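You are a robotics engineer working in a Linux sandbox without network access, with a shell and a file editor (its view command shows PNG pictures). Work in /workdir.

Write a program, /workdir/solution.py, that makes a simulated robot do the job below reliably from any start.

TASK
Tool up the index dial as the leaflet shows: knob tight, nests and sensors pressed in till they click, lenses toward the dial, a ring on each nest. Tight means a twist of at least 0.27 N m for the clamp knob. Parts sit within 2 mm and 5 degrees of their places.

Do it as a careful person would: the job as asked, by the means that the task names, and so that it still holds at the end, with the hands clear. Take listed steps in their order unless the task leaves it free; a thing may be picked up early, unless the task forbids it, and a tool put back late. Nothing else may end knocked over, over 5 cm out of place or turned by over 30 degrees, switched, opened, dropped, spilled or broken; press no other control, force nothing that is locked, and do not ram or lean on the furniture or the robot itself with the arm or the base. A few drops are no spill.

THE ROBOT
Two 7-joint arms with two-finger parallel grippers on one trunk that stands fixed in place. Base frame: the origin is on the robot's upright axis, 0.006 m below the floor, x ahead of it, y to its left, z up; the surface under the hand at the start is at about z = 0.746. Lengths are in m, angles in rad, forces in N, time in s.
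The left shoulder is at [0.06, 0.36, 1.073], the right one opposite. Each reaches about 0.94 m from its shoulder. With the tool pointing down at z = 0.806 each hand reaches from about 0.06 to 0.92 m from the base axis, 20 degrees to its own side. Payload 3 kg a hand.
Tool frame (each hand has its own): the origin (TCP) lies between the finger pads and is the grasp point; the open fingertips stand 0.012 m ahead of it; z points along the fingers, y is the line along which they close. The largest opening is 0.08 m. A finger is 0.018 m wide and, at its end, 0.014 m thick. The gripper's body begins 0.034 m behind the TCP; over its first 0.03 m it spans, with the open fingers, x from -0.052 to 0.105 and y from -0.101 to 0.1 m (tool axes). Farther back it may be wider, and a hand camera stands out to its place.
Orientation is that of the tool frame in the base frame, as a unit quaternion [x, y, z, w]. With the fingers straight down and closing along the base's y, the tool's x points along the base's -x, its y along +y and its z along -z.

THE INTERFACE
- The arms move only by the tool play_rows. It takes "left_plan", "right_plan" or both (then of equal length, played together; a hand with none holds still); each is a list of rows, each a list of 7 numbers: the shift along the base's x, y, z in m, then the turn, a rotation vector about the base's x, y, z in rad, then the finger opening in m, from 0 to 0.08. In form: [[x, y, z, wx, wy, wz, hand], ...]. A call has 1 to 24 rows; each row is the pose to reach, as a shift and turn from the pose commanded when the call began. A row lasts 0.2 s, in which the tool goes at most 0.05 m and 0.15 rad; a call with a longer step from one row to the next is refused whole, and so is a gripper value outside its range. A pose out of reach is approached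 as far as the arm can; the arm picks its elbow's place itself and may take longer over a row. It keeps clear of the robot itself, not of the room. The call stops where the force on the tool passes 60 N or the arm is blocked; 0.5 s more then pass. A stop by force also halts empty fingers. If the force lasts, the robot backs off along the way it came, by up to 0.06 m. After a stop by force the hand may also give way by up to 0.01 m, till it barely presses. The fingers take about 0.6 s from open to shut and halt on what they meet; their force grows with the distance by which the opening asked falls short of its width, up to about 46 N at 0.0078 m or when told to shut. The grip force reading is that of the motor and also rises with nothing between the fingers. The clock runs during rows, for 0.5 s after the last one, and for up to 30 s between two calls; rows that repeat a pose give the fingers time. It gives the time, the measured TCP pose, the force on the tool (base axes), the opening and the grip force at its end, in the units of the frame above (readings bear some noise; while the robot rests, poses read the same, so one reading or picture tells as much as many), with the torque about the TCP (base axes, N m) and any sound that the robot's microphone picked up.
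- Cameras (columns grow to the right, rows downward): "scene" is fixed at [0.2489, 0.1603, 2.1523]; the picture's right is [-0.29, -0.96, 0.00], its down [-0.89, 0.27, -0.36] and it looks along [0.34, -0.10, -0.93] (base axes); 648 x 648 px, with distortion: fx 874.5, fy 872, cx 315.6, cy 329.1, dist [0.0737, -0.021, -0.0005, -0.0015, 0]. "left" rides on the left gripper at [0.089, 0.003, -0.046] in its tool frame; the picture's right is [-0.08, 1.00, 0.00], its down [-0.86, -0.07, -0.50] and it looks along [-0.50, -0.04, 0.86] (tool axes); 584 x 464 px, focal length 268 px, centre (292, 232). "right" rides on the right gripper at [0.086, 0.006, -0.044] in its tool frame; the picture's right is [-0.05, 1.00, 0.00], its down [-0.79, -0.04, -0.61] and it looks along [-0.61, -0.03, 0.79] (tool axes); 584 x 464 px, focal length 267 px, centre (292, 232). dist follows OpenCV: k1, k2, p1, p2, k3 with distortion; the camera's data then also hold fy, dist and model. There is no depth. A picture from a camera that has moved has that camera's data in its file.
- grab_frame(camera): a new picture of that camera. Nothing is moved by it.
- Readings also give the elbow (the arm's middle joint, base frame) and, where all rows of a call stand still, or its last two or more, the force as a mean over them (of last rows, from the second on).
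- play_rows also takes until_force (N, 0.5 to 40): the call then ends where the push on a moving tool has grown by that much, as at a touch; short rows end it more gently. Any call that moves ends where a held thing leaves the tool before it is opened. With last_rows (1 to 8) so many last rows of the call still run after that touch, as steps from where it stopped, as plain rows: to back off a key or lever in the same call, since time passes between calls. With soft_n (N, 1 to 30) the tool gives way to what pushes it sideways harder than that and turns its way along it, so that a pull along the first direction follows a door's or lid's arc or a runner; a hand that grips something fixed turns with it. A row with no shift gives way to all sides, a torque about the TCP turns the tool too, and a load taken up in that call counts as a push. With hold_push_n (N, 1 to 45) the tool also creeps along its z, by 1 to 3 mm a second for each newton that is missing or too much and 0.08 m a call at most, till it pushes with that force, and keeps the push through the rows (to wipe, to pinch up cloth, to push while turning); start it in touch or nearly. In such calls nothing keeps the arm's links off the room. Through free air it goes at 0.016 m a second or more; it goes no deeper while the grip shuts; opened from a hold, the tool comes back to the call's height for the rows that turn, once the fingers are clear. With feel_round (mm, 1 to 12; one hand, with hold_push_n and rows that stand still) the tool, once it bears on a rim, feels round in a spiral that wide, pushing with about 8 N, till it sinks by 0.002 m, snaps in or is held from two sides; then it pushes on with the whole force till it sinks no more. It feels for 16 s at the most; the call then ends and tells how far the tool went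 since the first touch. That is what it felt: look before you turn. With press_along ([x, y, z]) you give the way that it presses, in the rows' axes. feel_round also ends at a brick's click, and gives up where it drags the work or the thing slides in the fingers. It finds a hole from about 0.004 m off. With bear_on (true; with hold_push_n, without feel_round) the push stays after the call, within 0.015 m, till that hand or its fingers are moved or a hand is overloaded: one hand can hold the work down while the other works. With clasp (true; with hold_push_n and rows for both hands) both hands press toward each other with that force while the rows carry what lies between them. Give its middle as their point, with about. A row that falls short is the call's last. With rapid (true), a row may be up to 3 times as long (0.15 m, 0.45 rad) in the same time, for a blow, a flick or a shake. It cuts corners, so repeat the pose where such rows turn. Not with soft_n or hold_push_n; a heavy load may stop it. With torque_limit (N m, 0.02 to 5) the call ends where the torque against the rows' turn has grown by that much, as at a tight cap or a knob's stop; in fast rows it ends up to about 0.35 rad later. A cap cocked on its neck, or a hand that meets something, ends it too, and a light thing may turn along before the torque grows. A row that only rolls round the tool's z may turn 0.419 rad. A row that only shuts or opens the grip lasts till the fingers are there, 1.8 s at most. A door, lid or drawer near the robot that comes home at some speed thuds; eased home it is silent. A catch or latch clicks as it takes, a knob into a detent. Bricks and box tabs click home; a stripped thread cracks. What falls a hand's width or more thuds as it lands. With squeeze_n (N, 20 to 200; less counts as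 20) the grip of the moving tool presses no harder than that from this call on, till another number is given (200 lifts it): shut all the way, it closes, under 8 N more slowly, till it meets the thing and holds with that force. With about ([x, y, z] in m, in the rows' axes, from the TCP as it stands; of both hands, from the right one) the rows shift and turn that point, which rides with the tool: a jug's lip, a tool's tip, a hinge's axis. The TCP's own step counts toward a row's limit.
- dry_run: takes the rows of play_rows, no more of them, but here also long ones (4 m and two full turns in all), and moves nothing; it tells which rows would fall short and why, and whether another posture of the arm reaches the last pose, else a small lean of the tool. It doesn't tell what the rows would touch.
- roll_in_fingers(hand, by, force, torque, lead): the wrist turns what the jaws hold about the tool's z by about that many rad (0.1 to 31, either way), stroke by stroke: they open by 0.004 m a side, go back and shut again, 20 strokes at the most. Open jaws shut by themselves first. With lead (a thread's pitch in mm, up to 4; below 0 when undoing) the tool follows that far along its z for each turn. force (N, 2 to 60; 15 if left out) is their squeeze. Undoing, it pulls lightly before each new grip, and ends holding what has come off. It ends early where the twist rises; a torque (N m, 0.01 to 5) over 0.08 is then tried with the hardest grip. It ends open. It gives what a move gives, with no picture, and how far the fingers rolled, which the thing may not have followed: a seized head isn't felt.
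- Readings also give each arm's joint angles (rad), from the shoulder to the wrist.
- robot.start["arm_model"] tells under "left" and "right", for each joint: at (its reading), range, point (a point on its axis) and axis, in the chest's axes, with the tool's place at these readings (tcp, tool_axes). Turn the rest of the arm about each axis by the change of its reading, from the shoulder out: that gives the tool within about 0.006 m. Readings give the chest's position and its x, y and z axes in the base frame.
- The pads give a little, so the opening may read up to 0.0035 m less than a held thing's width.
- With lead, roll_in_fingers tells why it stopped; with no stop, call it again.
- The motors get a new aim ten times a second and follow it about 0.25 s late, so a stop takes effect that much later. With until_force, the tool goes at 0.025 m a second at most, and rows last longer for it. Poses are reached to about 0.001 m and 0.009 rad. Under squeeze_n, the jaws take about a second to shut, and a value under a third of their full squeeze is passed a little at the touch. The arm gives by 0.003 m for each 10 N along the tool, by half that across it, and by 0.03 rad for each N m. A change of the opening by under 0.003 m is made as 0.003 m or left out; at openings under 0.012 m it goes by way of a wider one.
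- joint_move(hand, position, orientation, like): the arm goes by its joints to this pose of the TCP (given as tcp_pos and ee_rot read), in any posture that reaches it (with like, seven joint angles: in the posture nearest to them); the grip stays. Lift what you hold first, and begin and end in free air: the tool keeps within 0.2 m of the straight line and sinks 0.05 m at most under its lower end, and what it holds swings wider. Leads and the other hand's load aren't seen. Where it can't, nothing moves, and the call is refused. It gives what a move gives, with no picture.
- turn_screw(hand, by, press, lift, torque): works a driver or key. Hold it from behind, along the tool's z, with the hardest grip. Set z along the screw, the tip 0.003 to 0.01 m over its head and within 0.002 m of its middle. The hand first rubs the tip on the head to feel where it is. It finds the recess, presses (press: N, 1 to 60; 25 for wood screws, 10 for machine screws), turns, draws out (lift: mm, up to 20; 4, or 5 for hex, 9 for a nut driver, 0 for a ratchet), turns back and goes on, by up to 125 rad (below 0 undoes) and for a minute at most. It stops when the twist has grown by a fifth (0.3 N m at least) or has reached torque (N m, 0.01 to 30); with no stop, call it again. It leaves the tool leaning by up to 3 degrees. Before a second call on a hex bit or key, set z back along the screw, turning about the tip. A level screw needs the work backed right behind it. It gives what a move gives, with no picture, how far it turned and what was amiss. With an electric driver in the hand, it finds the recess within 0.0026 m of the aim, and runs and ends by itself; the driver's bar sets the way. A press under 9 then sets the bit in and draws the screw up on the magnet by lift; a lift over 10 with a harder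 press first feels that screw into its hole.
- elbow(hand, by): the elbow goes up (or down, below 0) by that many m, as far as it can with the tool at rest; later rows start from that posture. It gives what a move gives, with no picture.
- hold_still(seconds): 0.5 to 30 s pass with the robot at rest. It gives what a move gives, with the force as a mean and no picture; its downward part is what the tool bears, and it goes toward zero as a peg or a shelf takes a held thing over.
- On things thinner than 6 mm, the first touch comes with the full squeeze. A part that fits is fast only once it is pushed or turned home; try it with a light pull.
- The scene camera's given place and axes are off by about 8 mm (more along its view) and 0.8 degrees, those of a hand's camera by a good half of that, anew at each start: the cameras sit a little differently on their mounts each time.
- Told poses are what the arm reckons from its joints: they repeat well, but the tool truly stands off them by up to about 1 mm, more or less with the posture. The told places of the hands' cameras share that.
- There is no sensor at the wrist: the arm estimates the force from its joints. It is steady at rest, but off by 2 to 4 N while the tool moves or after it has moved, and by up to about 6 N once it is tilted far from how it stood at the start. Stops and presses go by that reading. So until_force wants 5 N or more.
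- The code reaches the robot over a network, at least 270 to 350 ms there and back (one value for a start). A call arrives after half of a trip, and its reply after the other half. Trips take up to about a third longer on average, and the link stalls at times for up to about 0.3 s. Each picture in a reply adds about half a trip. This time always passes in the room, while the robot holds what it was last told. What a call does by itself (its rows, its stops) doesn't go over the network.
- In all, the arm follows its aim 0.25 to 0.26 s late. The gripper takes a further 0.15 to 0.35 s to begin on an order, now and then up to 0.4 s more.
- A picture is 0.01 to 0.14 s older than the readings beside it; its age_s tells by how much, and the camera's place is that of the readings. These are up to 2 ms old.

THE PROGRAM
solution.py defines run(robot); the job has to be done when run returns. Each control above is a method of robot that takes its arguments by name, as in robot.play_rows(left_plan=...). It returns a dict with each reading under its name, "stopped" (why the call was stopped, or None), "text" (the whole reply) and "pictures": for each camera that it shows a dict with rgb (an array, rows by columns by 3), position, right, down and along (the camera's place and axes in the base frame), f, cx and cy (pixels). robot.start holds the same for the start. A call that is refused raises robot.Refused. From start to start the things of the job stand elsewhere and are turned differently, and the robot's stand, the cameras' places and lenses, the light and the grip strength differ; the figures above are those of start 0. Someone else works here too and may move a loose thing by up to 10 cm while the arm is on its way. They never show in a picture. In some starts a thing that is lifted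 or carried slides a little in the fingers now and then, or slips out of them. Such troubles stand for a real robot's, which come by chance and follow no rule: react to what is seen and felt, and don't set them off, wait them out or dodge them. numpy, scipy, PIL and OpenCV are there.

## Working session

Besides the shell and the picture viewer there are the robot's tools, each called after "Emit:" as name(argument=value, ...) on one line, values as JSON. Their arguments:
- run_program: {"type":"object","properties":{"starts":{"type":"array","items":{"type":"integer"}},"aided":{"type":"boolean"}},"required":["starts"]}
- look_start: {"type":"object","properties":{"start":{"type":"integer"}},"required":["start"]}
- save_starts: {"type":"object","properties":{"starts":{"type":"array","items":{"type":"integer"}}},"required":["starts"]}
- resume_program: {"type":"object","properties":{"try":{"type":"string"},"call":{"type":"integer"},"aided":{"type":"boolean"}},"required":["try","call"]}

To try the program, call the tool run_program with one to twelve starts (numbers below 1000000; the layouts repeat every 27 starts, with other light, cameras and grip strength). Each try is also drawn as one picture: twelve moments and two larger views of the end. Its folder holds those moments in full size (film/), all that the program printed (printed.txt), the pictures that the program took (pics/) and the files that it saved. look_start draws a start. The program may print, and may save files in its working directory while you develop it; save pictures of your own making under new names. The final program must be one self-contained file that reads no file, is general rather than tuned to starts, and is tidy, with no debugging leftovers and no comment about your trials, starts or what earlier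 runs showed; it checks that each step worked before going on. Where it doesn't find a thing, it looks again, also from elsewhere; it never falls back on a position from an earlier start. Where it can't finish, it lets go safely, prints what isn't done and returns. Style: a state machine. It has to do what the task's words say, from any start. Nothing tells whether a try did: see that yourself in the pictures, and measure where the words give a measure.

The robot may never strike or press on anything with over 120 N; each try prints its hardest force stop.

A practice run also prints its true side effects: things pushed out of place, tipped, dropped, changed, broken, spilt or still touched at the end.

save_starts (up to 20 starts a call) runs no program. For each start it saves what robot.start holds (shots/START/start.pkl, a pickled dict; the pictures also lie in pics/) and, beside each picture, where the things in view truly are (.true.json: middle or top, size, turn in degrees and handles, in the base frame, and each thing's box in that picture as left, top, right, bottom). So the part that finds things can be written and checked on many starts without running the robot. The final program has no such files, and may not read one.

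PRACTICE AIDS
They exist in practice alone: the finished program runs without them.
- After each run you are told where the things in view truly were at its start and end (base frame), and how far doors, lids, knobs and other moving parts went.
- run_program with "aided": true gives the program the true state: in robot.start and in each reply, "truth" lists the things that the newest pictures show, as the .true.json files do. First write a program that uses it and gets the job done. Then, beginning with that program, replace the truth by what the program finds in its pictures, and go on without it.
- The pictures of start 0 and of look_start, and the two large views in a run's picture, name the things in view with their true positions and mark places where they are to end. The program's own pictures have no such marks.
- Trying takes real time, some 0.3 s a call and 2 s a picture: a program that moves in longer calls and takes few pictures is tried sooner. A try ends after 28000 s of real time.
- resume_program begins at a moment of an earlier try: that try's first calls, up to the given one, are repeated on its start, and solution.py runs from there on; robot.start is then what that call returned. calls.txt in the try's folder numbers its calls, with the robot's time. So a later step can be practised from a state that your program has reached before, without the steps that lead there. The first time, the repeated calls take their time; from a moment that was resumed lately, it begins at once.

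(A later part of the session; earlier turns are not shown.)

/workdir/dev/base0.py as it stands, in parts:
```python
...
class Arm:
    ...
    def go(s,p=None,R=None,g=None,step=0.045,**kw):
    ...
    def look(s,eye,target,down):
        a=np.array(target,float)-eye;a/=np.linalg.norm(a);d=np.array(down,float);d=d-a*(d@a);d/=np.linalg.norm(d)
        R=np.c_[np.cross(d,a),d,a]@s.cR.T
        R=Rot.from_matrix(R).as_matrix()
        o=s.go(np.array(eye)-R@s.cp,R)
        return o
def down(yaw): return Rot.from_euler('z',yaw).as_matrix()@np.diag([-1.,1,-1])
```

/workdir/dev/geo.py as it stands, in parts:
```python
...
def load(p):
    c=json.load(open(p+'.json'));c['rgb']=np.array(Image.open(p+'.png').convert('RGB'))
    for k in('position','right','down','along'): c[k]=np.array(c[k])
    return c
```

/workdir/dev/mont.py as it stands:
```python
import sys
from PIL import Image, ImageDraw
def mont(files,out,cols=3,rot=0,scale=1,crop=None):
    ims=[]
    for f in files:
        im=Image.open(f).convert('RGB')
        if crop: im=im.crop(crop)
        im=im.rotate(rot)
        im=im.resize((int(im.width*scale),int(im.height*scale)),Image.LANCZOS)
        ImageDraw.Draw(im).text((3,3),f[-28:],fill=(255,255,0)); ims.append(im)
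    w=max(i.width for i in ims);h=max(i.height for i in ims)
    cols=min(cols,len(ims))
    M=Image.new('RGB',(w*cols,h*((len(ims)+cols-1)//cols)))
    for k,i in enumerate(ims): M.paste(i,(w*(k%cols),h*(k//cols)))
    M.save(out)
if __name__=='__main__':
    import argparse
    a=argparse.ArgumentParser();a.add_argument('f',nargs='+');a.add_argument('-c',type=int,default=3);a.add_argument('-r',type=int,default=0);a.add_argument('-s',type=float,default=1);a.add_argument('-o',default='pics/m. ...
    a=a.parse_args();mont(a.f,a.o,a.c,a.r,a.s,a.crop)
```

View /workdir/pics/m.png

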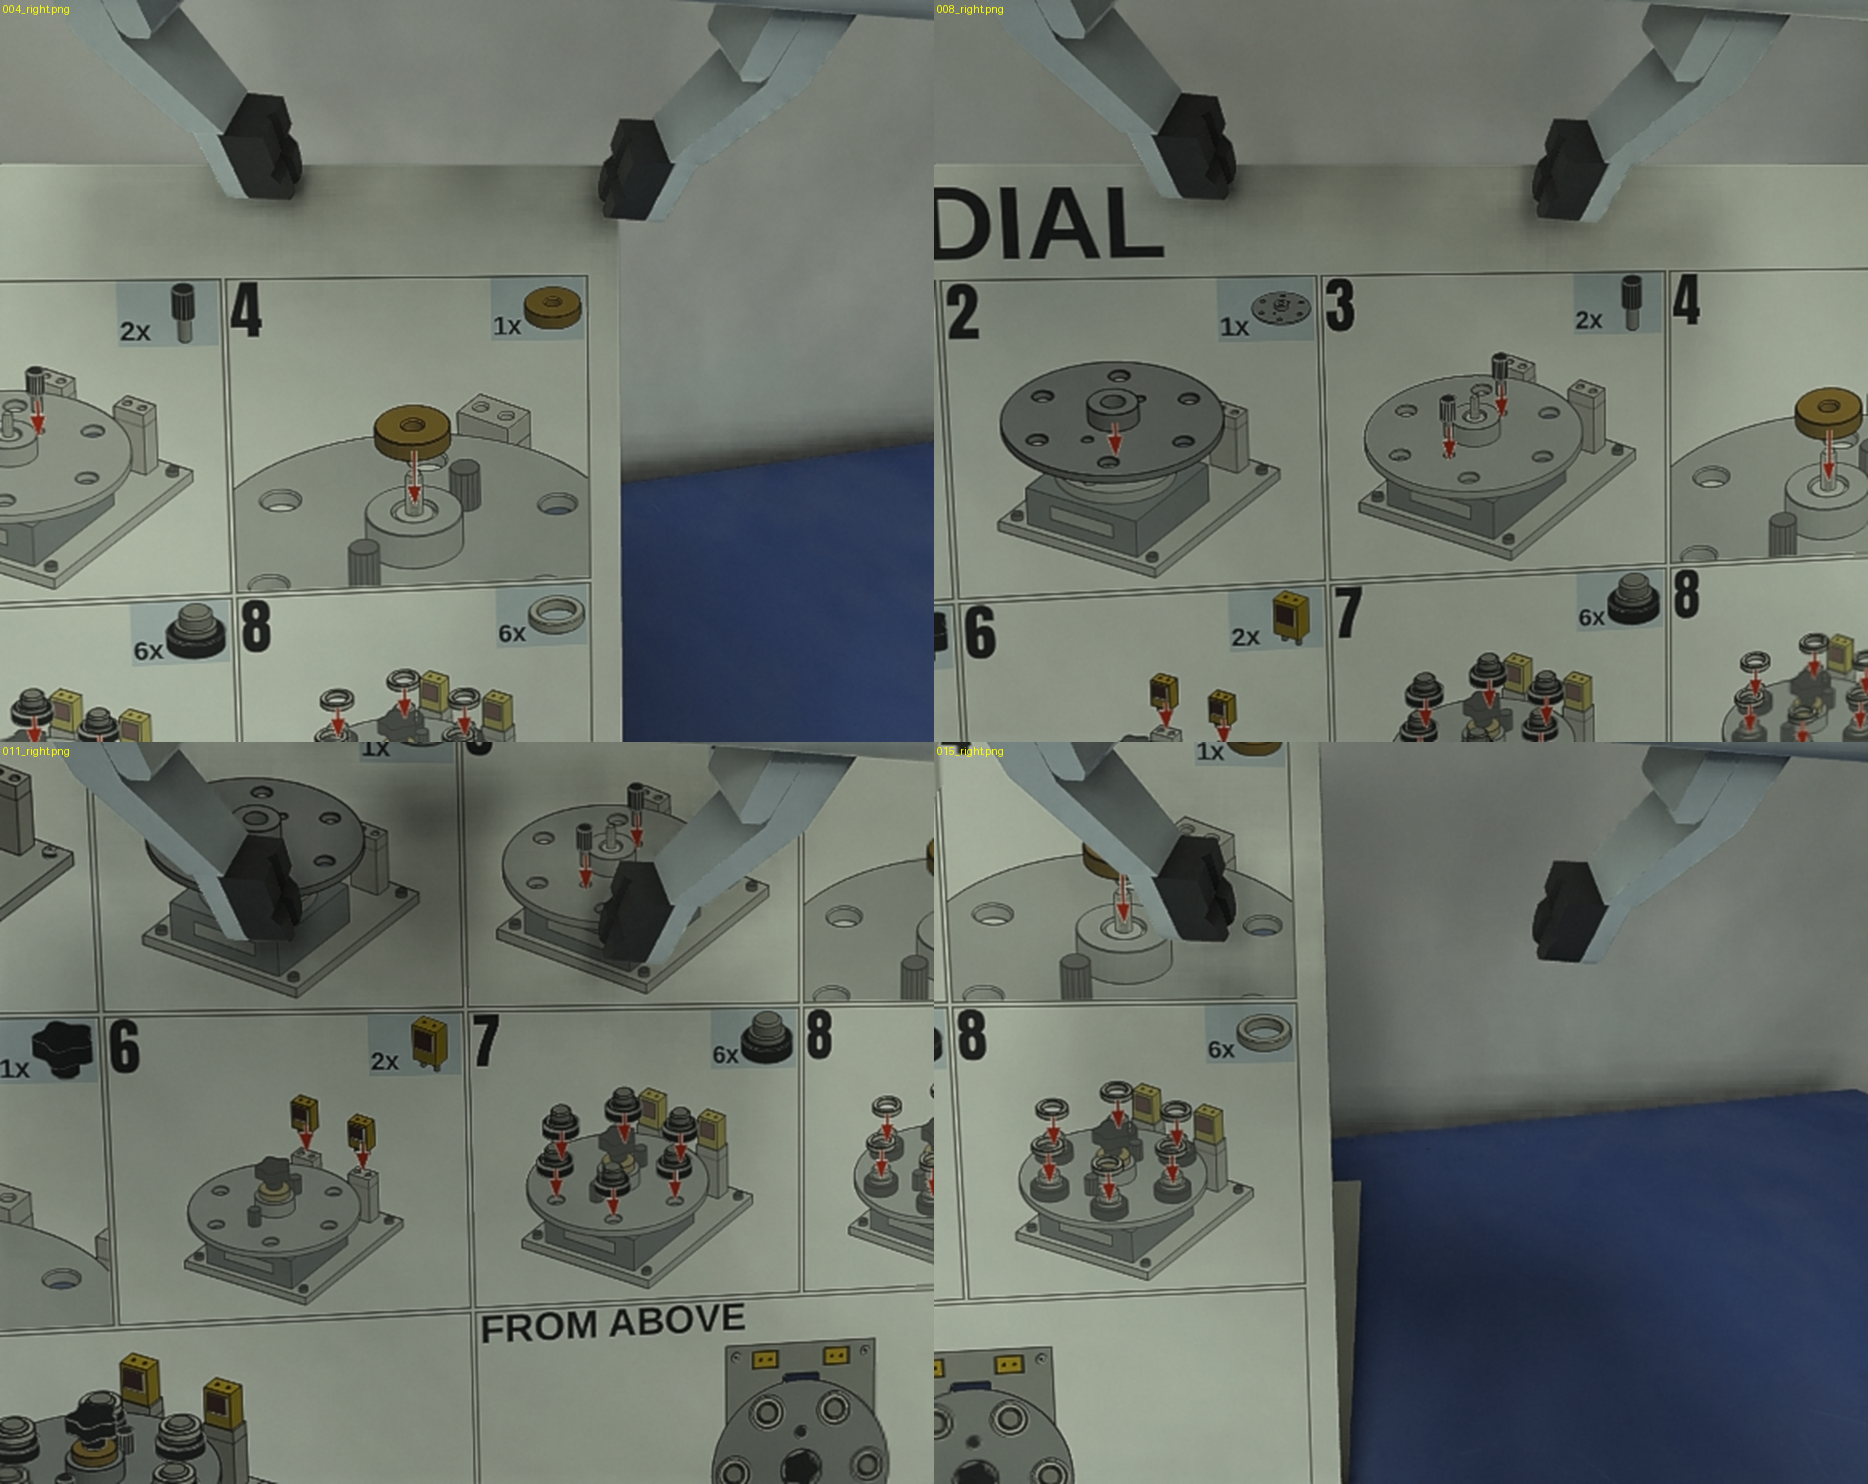

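```bash
cd /workdir; grep -l dist shots/*/pics/000_left.json shots/*/pics/000_right.json | wc -l; cat dev/base0.py > solution.py; cat >> solution.py <<'E'
def run(robot):
    L=Arm(robot,'left');Rr=Arm(robot,'right');log=[]
    def shot(A,o):
        c=robot.grab_frame(camera=A.n)['pictures'][A.n];log.append((A.n,{k:v for k,v in o.items() if k!='pictures'},c))
    def view(A,t,d,yaw,tilt):
        yaw=np.radians(yaw);tilt=np.radians(tilt);f=np.array([np.cos(yaw),np.sin(yaw),0])
        a=f*np.sin(tilt)+[0,0,-np.cos(tilt)];e=np.array(t)-d*a
        o=A.look(e,t,f+[0,0,0.3]);shot(A,o)
    L.go([0.35,0.6,1.06])
    B=[0.475,-0.04,0.80]
    for yaw,tilt,d in [(0,0,.3),(0,30,.3),(60,20,.3),(120,20,.3),(-60,20,.3),(0,0,.16),(0,45,.16),(60,45,.17),(90,60,.2),(130,45,.18)]: view(Rr,B,d,yaw,tilt)
    P=[0.58,-0.06,0.80]
    for yaw,tilt,d in [(90,20,.14),(0,0,.14),(0,45,.14)]: view(Rr,P,d,yaw,tilt)
    Rr.go(Rr.p+[0,0,0.08])
    for t in ([0.424,-0.142,.75],[0.54,-0.23,.75],[0.493,-0.39,.75]):
        for yaw,tilt,d in [(0,5,.16),(-50,45,.16),(50,45,.18)]: view(Rr,t,d,yaw,tilt)
    view(Rr,[0.493,-0.39,.75],.14,0,58)
    o=Rr.go([0.4,-0.55,0.95],down(0))
    for g in (0.08,0.04,0.0): o=Rr.go(g=g);shot(Rr,o)
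    Rr.go([0.35,-0.6,1.06])
    for yaw,tilt,d in [(0,0,.3),(0,30,.3),(-60,20,.3),(-120,20,.3),(60,20,.3),(-90,60,.2)]: view(L,B,d,yaw,tilt)
    L.go(L.p+[0,0,0.08])
    for t in ([0.523,0.209,.745],[0.673,0.239,0.75],[0.51,0.416,.745],[0.31,0.113,.74],[0.305,0.01,.74]):
        for yaw,tilt,d in [(0,5,.15),(-60,45,.15),(30,50,.15)]: view(L,t,d,yaw,tilt)
    o=L.go([0.4,0.55,0.95],down(0))
    for g in (0.08,0.04,0.0): o=L.go(g=g);shot(L,o)
    print(robot.dry_run(left_plan=[[0.5,0,-0.2,0,0,0,0.0],[0.46,-0.3,-0.2,0,0,0,0.0]]))
    pickle.dump(log,open('log.pkl','wb'))
E
```

```text
0
```

Emit:
run_program(starts=[5], aided=true)

```text
start 5: the program ran to its end; ended at 183 s after 107 calls; force stops 0; side effects: none; picture: runs/005_start5/film.png
truly, at the start (base frame, m): dial plate middle [0.523, 0.209, 0.744], turned 172.0 degrees; pull dowel middle [0.319, 0.204, 0.749], turned 135.0 degrees; pull dowel middle [0.673, 0.239, 0.749], turned 65.0 degrees; thick washer middle [0.303, 0.113, 0.735], turned 1.0 degrees; sample ring middle [0.53, -0.165, 0.75], turned 83.0 degrees; sample ring middle [0.587, -0.184, 0.75], turned -73.0 degrees; sample ring middle [0.511, -0.22, 0.75], turned -173.0 degrees; sample ring middle [0.568, -0.239, 0.75], turned -150.0 degrees; sample ring middle [0.493, -0.275, 0.75], turned -108.0 degrees; sample ring middle [0.55, -0.294, 0.75], turned -30.0 degrees; ring sensor middle [0.305, 0.01, 0.738], turned 166.0 degrees; ring sensor middle [0.424, -0.142, 0.738], turned 105.0 degrees; clamp knob middle [0.51, 0.416, 0.745], turned -72.0 degrees; ring nest middle [0.297, -0.11, 0.748], turned 70.0 degrees; ring nest middle [0.632, -0.054, 0.748], turned -156.0 degrees; ring nest middle [0.493, -0.39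, 0.748], turned 140.0 degrees
truly, at the end (base frame, m): dial plate middle [0.523, 0.209, 0.744], turned 172.0 degrees; pull dowel middle [0.319, 0.204, 0.749], turned 135.0 degrees; pull dowel middle [0.673, 0.239, 0.749], turned 65.0 degrees; thick washer middle [0.303, 0.113, 0.735], turned 1.0 degrees; sample ring middle [0.53, -0.165, 0.75], turned 83.0 degrees; sample ring middle [0.587, -0.184, 0.75], turned -73.0 degrees; sample ring middle [0.511, -0.22, 0.75], turned -173.0 degrees; sample ring middle [0.568, -0.239, 0.75], turned -150.0 degrees; sample ring middle [0.493, -0.275, 0.75], turned -108.0 degrees; sample ring middle [0.55, -0.294, 0.75], turned -30.0 degrees; ring sensor middle [0.305, 0.01, 0.738], turned 166.0 degrees; ring sensor middle [0.424, -0.142, 0.738], turned 105.0 degrees; clamp knob middle [0.51, 0.416, 0.745], turned -72.0 degrees; ring nest middle [0.297, -0.11, 0.748], turned 70.0 degrees; ring nest middle [0.632, -0.054, 0.748], turned -156.0 degrees; ring nest middle [0.493, -0.39, 0.748], turned 140.0 degrees
 2 (row 1: the arm is stretched; short by 0.067 m and 0.0 rad; no clear posture reaches the last pose from here; it does with the tool turned by [0.0, -0.524, 0.0] rad about the base axes)', 'truth': [{'name': 'dial plate', 'centre': [0.523, 0.209, 0.744], 'size': [0.19, 0.19, 0.026], 'yaw': 172.0, 'tilt': 0, 'foot_top_z': [0.731, 0.757]}, {'name': 'pull dowel', 'centre': [0.319, 0.204, 0.749], 'size': [0.014, 0.014, 0.038], 'yaw': 135.0, 'tilt': 0, 'foot_top_z': [0.73, 0.768]}, {'name': 'pull dowel', 'centre': [0.673, 0.239, 0.749], 'size': [0.014, 0.014, 0.038], 'yaw': 65.0, 'tilt': 0, 'foot_top_z': [0.73, 0.768]}, {'name': 'thick washer', 'centre': [0.303, 0.113, 0.735], 'size': [0.034, 0.034, 0.009], 'yaw': 1.0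, 'tilt': 0, 'foot_top_z': [0.73, 0.739]}, {'name': 'sample ring', 'centre': [0.53, -0.165, 0.75], 'size': [0.032, 0.032, 0.007], 'yaw': 83.0, 'tilt': 0, 'foot_top_z': [0.746, 0.753]}, {'name': 'sample ring', 'centre': [0.587, -0.184, 0.75], 'size': [0.032, 0.032, 0.007], 'yaw': -73.0, 'tilt': 0, 'foot_top_z': [0.746, 0.753]}, {'name': 'sample ring', 'centre': [0.511, -0.22, 0.75], 'size': [0.032, 0.032, 0.007], 'yaw': -173.0, 'tilt': 0, 'foot_top_z': [0.746, 0.753]}, {'name': 'sample ring', 'centre': [0.568, -0.239, 0.75], 'size': [0.032, 0.032, 0.007], 'yaw': -150.0, 'tilt': 0, 'foot_top_z': [0.746, 0.753]}, {'name': 'sample ring', 'centre': [0.493, -0.275, 0.75], 'size': [0.032, 0.032, 0.007], 'yaw': -108.0, 'tilt': 0, 'foot_top_z': [0.746, 0.753]}, {'name': 'sample ring', 'centre': [0.55, -0.294, 0.75], 'size': [0.032, 0.032, 0.007], 'yaw': -30.0, 'tilt': 0, 'foot_top_z': [0.746, 0.753]}, {'name': 'ring sensor', 'centre': [0.305, 0.01, 0.738], 'size': [0.024, 0.016, 0.044], 'yaw': 166.0, 'tilt': 90, 'foot_top_z': [0.73, 0.746]}, {'name': 'ring sensor', 'centre': [0.424, -0.142, 0.738], 'size': [0.024, 0.016, 0.044], 'yaw': 105.0, 'tilt': 90, 'foot_top_z': [0.73, 0.746]}, {'name': 'clamp knob', 'centre': [0.51, 0.416, 0.745], 'size': [0.037, 0.038, 0.029], 'yaw': -72.0, 'tilt': 0, 'foot_top_z': [0.73, 0.759]}, {'name': 'ring nest', 'centre': [0.297, -0.11, 0.748], 'size': [0.038, 0.038, 0.034], 'yaw': 70.0, 'tilt': 0, 'foot_top_z': [0.73, 0.765]}, {'name': 'ring nest', 'centre': [0.632, -0.054, 0.748], 'size': [0.038, 0.038, 0.034], 'yaw': -156.0, 'tilt': 0, 'foot_top_z': [0.73, 0.765]}, {'name': 'ring nest', 'centre': [0.493, -0.39, 0.748], 'size': [0.038, 0.038, 0.034], 'yaw': 140.0, 'tilt': 0, 'foot_top_z': [0.73, 0.765]}], 'pictures': {}}
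```

```bash
cd /workdir; ls runs/005_start5; head -c 500 runs/005_start5/printed.txt; echo; python3 - <<'E'
import pickle,numpy as np
from PIL import Image
log=pickle.load(open('runs/005_start5/log.pkl','rb'))
import os;os.makedirs('dev/e5',exist_ok=True)
for i,(n,o,c) in enumerate(log):
    Image.fromarray(c['rgb']).save(f'dev/e5/{i:02d}.png')
    if o['stopped']: print(i,o['stopped'])
print(len(log))
E
cd dev/e5; python3 ../mont.py 01.png 05.png 06.png 08.png 10.png 12.png 13.png 14.png 17.png -c 3 -r 180 -s 1.1 -o /workdir/pics/m.png;  python3 ../mont.py 19.png 22.png 32.png 33.png 37.png 38.png 40.png 43.png 46.png -c 3 -r 180 -s 1.1 -o /workdir/pics/m2.png
```

```text
calls.txt
film
film.png
log.pkl
pics
printed.txt
solution.py
{'stopped': None, 'text': 'left hand would fall short: row 1, 2 (row 1: the arm is stretched; short by 0.067 m and 0.0 rad; no clear posture reaches the last pose from here; it does with the tool turned by [0.0, -0.524, 0.0] rad about the base axes)', 'left hand would fall short': 'row 1, 2 (row 1: the arm is stretched; short by 0.067 m and 0.0 rad; no clear posture reaches the last pose from here; it does with the tool turned by [0.0, -0.524, 0.0] rad about the base axes)', 'truth': [{'name': '
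50
```

View /workdir/pics/m.png

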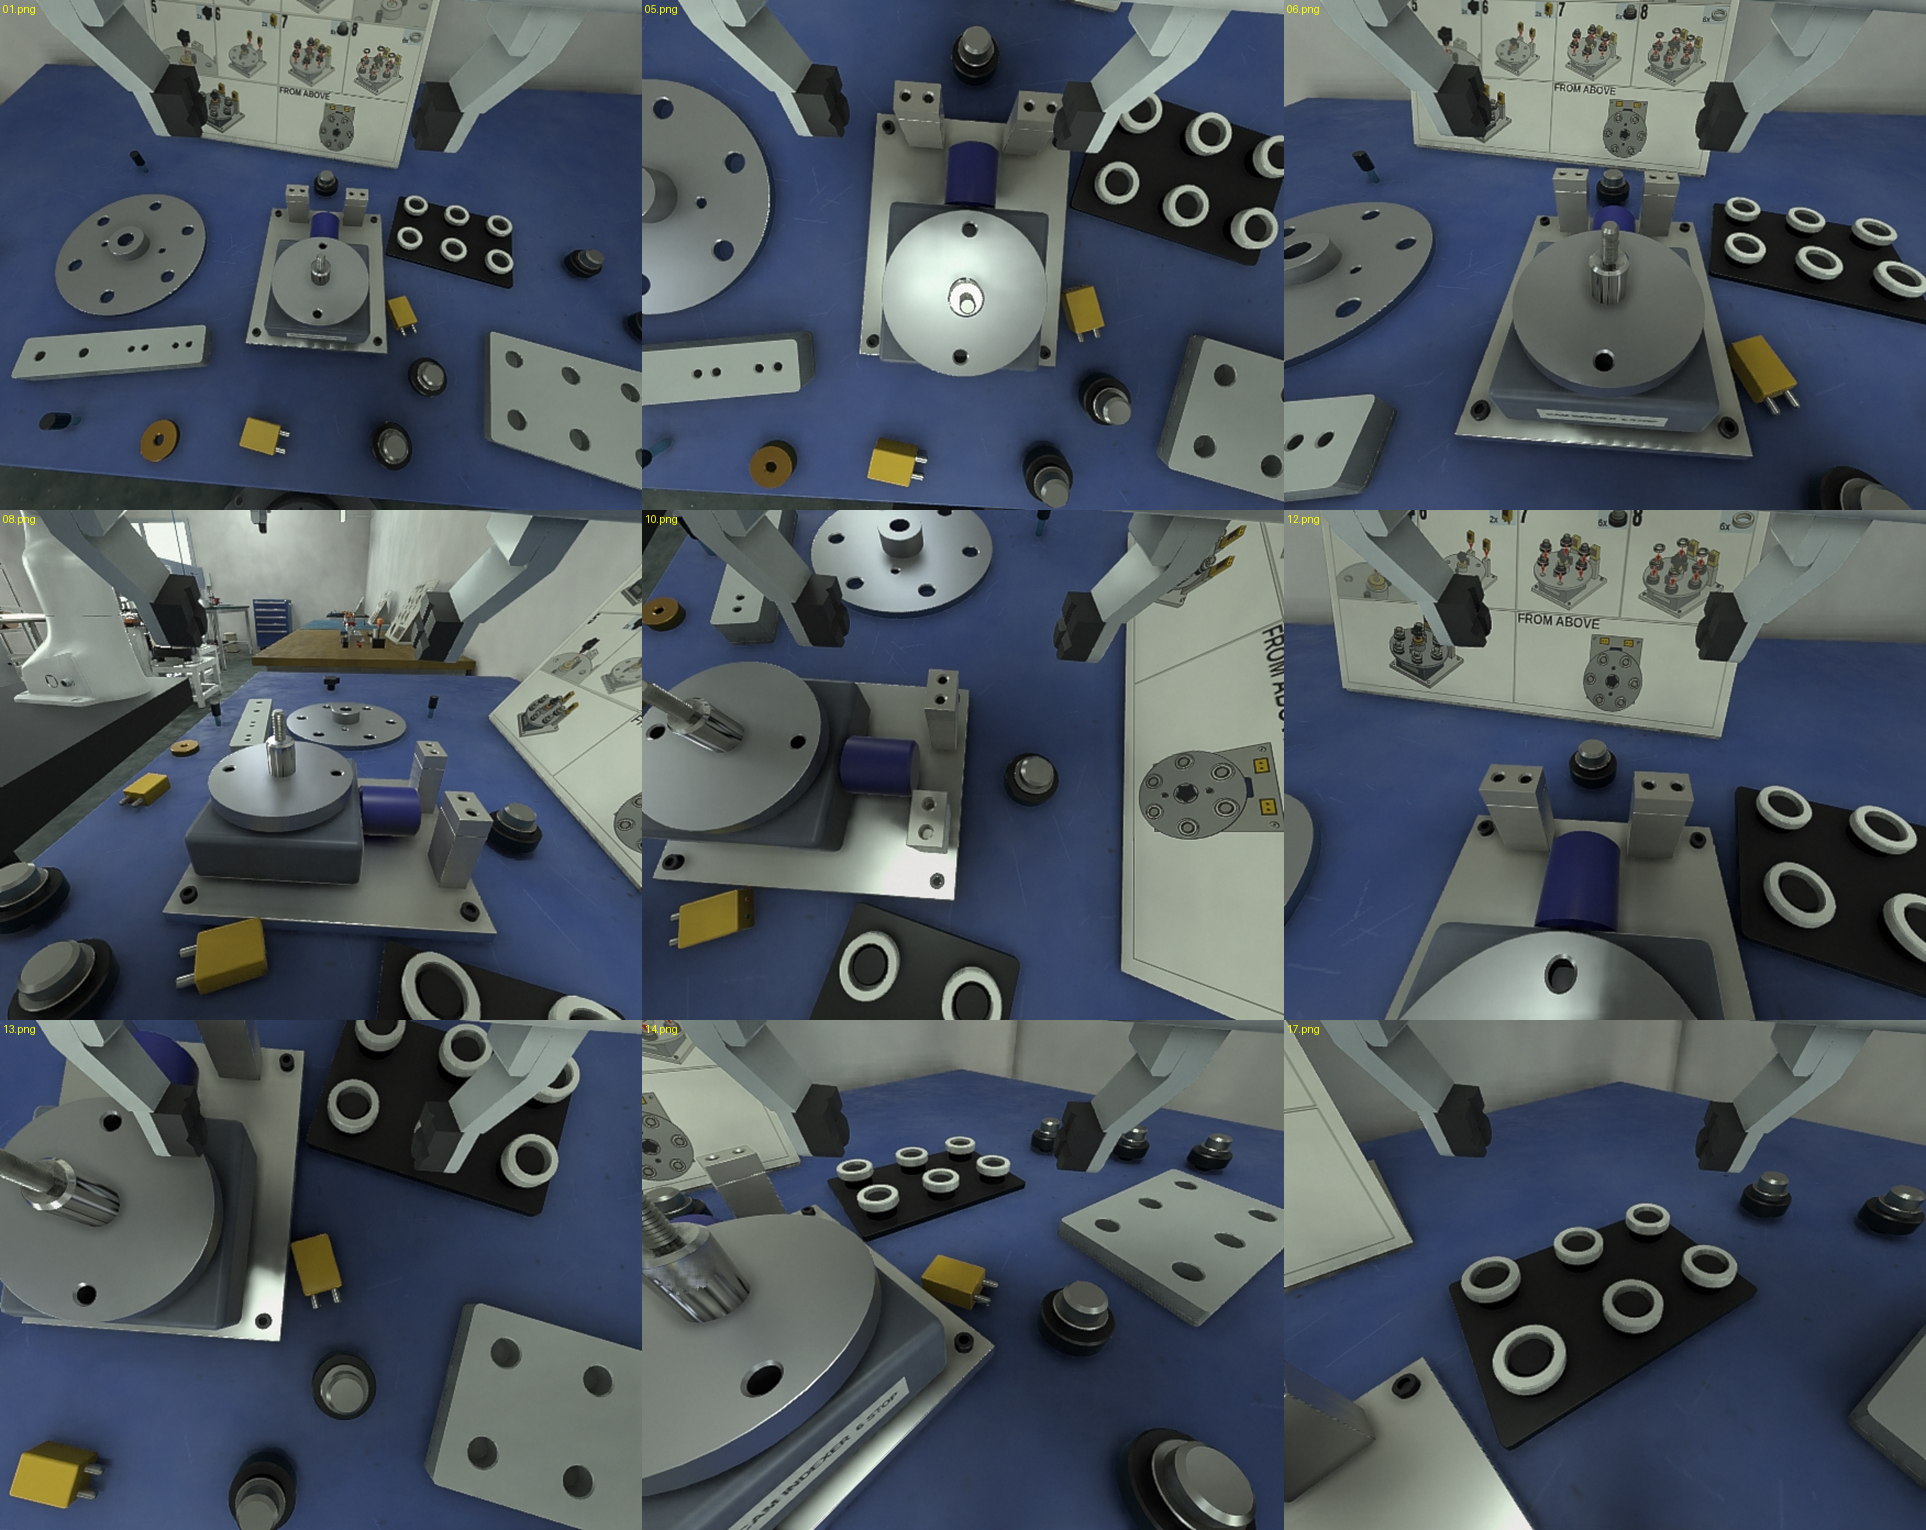

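View /workdir/pics/m2.png

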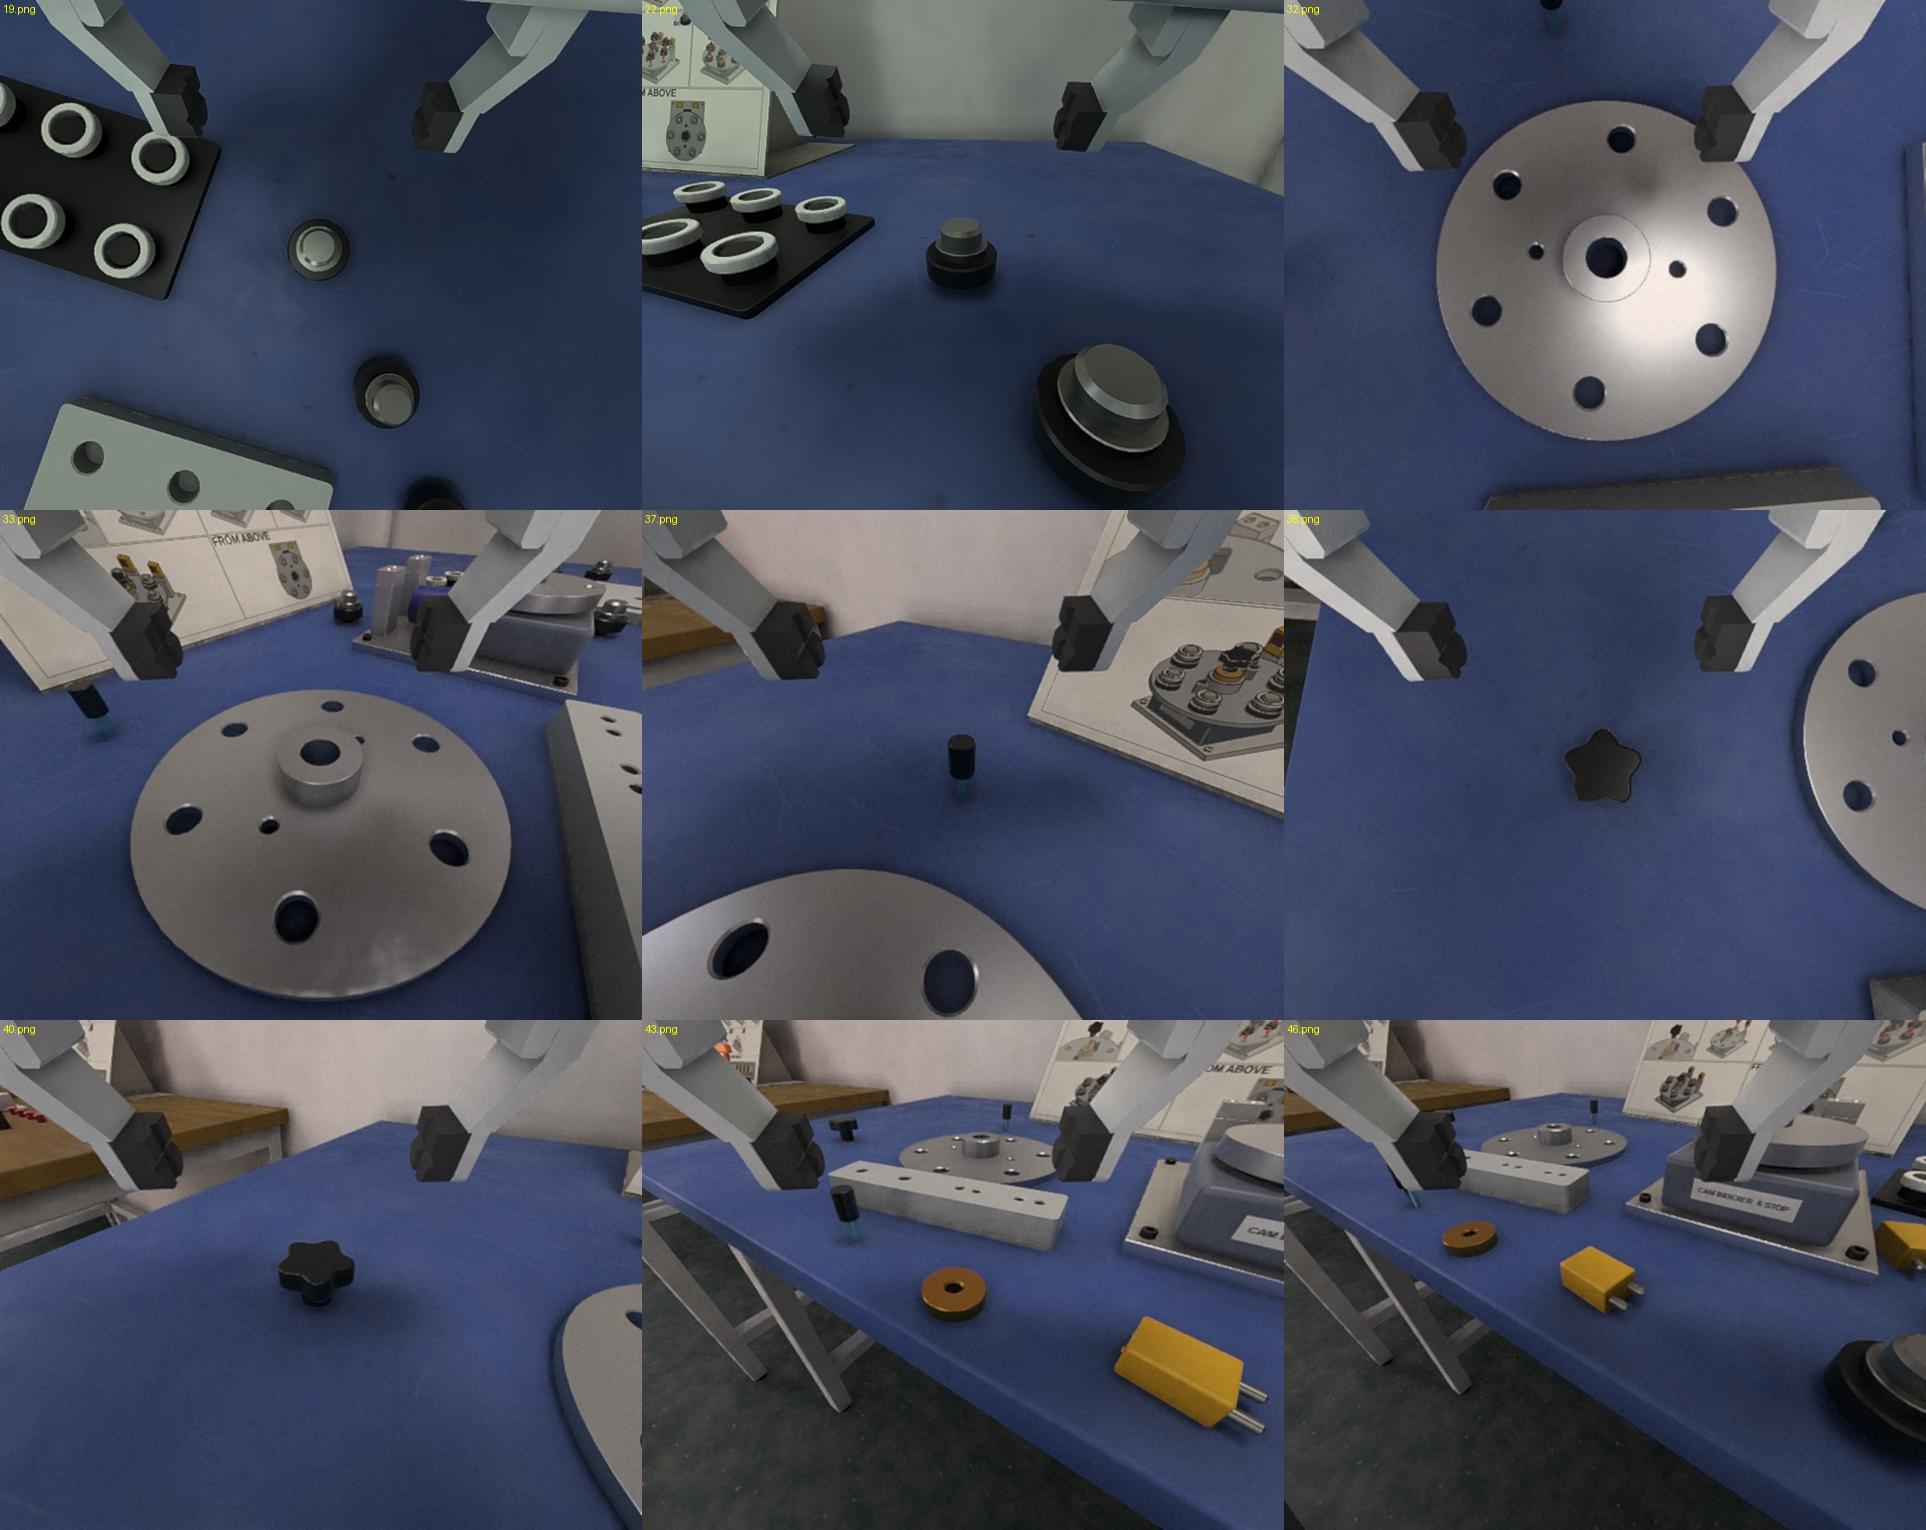

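```bash
cd /workdir; cat > dev/cal0.py <<'E'
import pickle,numpy as np,cv2,itertools,time
from scipy.spatial.transform import Rotation as Rot
from scipy.optimize import least_squares
log=pickle.load(open('runs/005_start5/log.pkl','rb'))
sift=cv2.SIFT_create(contrastThreshold=0.02)
V=[]
for n,o,c in log:
    g=cv2.cvtColor(c['rgb'],cv2.COLOR_RGB2GRAY)
    k,d=sift.detectAndCompute(g,None)
    R=Rot.from_matrix(np.c_[c['right'],c['down'],c['along']]).as_matrix()
    uv=np.array([q.pt for q in k])-0.25
    V.append(dict(h=int(n=='right'),R=R,p=c['position'],uv=uv,d=np.sqrt(d/d.sum(1,keepdims=True)),f=c['f'],c=np.array([c['cx'],c['cy']]),sz=np.array([q.size for q in k])))
def pose(v,x):
    d=x[6*v['h']:6*v['h']+6]
    return v['R']@Rot.from_rotvec(d[3:]).as_matrix(),v['p']+v['R']@d[:3]
def epi(a,b,ua,ub,x):
    Ra,pa=pose(a,x);Rb,pb=pose(b,x)
    o=x[12:14] if len(x)>12 else 0; s=1+x[14] if len(x)>14 else 1
    ra=np.c_[(ua-a['c']-o)/a['f']/s,np.ones(len(ua))]@Ra.T;rb=np.c_[(ub-b['c']-o)/b['f']/s,np.ones(len(ub))]@Rb.T
    t=pb-pa;la=np.cross(t,rb)@Ra;lb=np.cross(ra,t)@Rb
    e=np.einsum('ij,ij->i',ra,np.cross(t,rb))
    return e/np.sqrt((la[:,:2]**2).sum(1)/a['f']**2+(lb[:,:2]**2).sum(1)/b['f']**2)
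bf=cv2.BFMatcher();M=[]
for i,j in itertools.combinations(range(len(V)),2):
    a,b=V[i],V[j]
    if np.linalg.norm(a['p']-b['p'])<0.02: continue
    m=[(p.queryIdx,p.trainIdx) for p,q in bf.knnMatch(a['d'],b['d'],k=2) if p.distance<0.7*q.distance]
    if len(m)<8: continue
    m=np.array(m);ua,ub=a['uv'][m[:,0]],b['uv'][m[:,1]]
    ok=(np.abs(epi(a,b,ua,ub,np.zeros(12)))<15)&(np.linalg.norm(ua-ub,axis=1)>4)
    if ok.sum()>=8: M.append((i,j,ua[ok],ub[ok]))
print(len(M),sum(len(m[2]) for m in M))
for nx in (15,12):
  x=np.zeros(nx)
  for sc in (4,1.5,0.5):
    r=least_squares(lambda x:np.concatenate([epi(V[i],V[j],ua,ub,x) for i,j,ua,ub in M]),x,loss='cauchy',f_scale=sc,x_scale='jac');x=r.x
  print(np.round(x[:12]*1000,2),x[12:],np.median(np.abs(r.fun)),(np.abs(r.fun)<1).mean())
pickle.dump(x,open('dev/cal5.pkl','wb'))
for i,j,ua,ub in M[:40]:
    e=epi(V[i],V[j],ua,ub,x);k=np.abs(e)<2;print((i,j,len(e),k.sum().item(),round(np.median(e[k]).item(),2) if k.any() else 0),end=' ')
E
time python3 dev/cal0.py
```

```text
278 6934
[ 1.000e-02  5.400e-01  8.300e-01 -1.214e+01 -3.580e+00  6.620e+00
  5.900e-01 -3.340e+00 -1.034e+01 -2.770e+00 -1.406e+01  6.180e+00] [-2.37311710e-01 -5.73292645e-01  1.51977892e-04] 0.28887185323266384 0.7820882607441593
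[  0.21   0.85   1.14 -13.2   -3.37   6.49   0.69  -3.09 -10.12  -3.85
 -13.68   5.99] [] 0.29644566990904053 0.7829535621574849
(0, 1, 31, 25, -0.22) (0, 2, 40, 31, -0.13) (0, 3, 55, 48, 0.02) (0, 4, 55, 38, -0.19) (0, 5, 46, 38, -0.18) (0, 6, 14, 12, -0.22) (0, 7, 16, 11, -0.57) (0, 10, 20, 16, 0.01) (0, 11, 12, 8, -0.2) (0, 12, 24, 24, -0.19) (0, 13, 12, 10, 0.13) (0, 16, 10, 7, 0.09) (0, 22, 9, 9, -0.08) (0, 27, 28, 24, -0.41) (0, 28, 43, 32, -0.37) (0, 29, 37, 28, 0.17) (0, 30, 49, 40, -0.11) (0, 33, 9, 7, -0.28) (0, 38, 12, 0, 0) (0, 39, 9, 8, -0.19) (0, 44, 10, 7, -0.33) (1, 2, 88, 80, 0.07) (1, 3, 42, 39, -0.11) (1, 4, 63, 60, -0.08) (1, 5, 14, 12, -0.19) (1, 6, 126, 122, -0.02) (1, 7, 23, 22, -0.27) (1, 11, 8, 5, -0.13) (1, 12, 102, 94, 0.02) (1, 13, 11, 5, -0.03) (1, 17, 8, 5, -0.38) (1, 18, 16, 11, -0.21) (1, 22, 42, 41, -0.07) (1, 24, 12, 2, 0.63) (1, 25, 10, 2, 0.08) (1, 26, 27, 23, -0.05) (1, 28, 57, 54, -0.03) (1, 29, 21, 15, 0.11) (1, 30, 85, 82, 0.07) (1, 33, 24, 19, -0.17) 
real	0m22.187s
user	0m30.840s
sys	0m0.523s
```

```bash
cd /workdir; cat > dev/meas.py <<'E'
import pickle,numpy as np,cv2
from scipy.spatial.transform import Rotation as Rot
from scipy.optimize import least_squares, minimize
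from scipy.ndimage import map_coordinates
from PIL import Image
log=pickle.load(open('/workdir/runs/005_start5/log.pkl','rb'))
x=np.array([0.01,.54,.83,-12.14,-3.58-0.7,6.62,.59,-3.34,-10.34,-2.77,-14.06-0.7,6.18])/1000
V=[]
for n,o,c in log:
    R=Rot.from_matrix(np.c_[c['right'],c['down'],c['along']]).as_matrix();d=x[6:] if n=='right' else x[:6]
    V.append(dict(n=n,o=o,R=R@Rot.from_rotvec(d[3:]).as_matrix(),p=c['position']+R@d[:3],f=c['f'],c=np.array([291.5,231.5]),rgb=c['rgb']))
def proj(v,P):
    q=(np.asarray(P)-v['p'])@v['R'];return q[...,:2]/q[...,2:]*v['f']+v['c']
def ray(v,u): return v['R']@np.r_[(np.array(u)-v['c'])/v['f'],1]
def tri(obs):
    A=np.zeros((3,3));b=np.zeros(3)
    for i,u in obs:
        d=ray(V[i],u);d/=np.linalg.norm(d);M=np.eye(3)-np.outer(d,d);A+=M;b+=M@V[i]['p']
    return np.linalg.solve(A,b)
def plane(v,o,ex,ey,w,h,res,grid=0.005):
    a=(np.arange(int(w/res))+.5)*res-w/2;b=h/2-(np.arange(int(h/res))+.5)*res
    P=np.array(o)+a[None,:,None]*np.array(ex)+b[:,None,None]*np.array(ey)
    uv=proj(v,P).astype(np.float32);im=cv2.remap(v['rgb'],uv[...,0],uv[...,1],cv2.INTER_CUBIC)
    im=(255*(im/255.)**0.7).astype(np.uint8)
    if grid:
        for i in range(-int(w/2/grid),int(w/2/grid)+1):
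            for j in range(-int(h/2/grid),int(h/2/grid)+1):
                cv2.circle(im,(int((i*grid+w/2)/res),int((h/2-j*grid)/res)),2 if i==0 and j==0 else 1,(255,0,0) if i%2==0 and j%2==0 else (0,255,0),-1)
    return im
def ori(i,X,Y,k):  # montage coordinates -> picture
    return i,(583-((X-642*(k%3))/1.1),463-((Y-510*(k//3))/1.1))
E
python3 - <<'E'
import sys;sys.path.insert(0,'dev')
from meas import *
np.set_printoptions(precision=4,suppress=True)
h1=tri([ori(5,960,356,1),ori(6,1603,360,2),ori(8,229,768,3),ori(13,86,1293,6)])
h2=tri([ori(5,969,229,1),ori(8,337,773,3),ori(10,798,741,4),ori(12,1561,973,5)])
print(h1,h2,(h1+h2)/2,np.linalg.norm(h1-h2),np.degrees(np.arctan2(*(h2-h1)[1::-1])))
print(tri([ori(5,905,96,1),ori(10,943,679,4),ori(12,1498,777,5)]),tri([ori(5,1051,107,1),ori(10,926,834,4),ori(12,1676,786,5)]))
o=(h1+h2)/2;ex=(h2-h1)*[1,1,0];ex/=np.linalg.norm(ex);ey=np.cross([0,0,1],ex);Z=np.array([0,0,1.])
o[2]=.7304
a=plane(V[5],o+Z*.066,ex,ey,.12,.12,.0002)
b=plane(V[11],o+Z*.066+ex*.11,ex,ey,.12,.12,.0002)
c=plane(V[8],o+Z*.08,ex,Z,.12,.12,.0002)
d=plane(V[0],o+Z*.01+ex*.04,ex,ey,.24,.24,.0004,.01)
e=plane(V[32],[.523,.209,.7404],[1,0,0],[0,1,0],.24,.24,.0004,.01)
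f=plane(V[22],[.493,-.39,.7504],[0,-1,0],Z,.06,.06,.0001)
Image.fromarray(np.vstack([np.hstack([a,b,c]),np.hstack([d,e,f])])).save('pics/m.png')
E
```

```text
[ 0.4094 -0.0395  0.7942] [ 0.4893 -0.0457  0.7937] [ 0.4493 -0.0426  0.794 ] 0.08009550171918428 -4.441160471994607
[ 0.5705 -0.0067  0.7976] [ 0.5638 -0.0972  0.7971]
```

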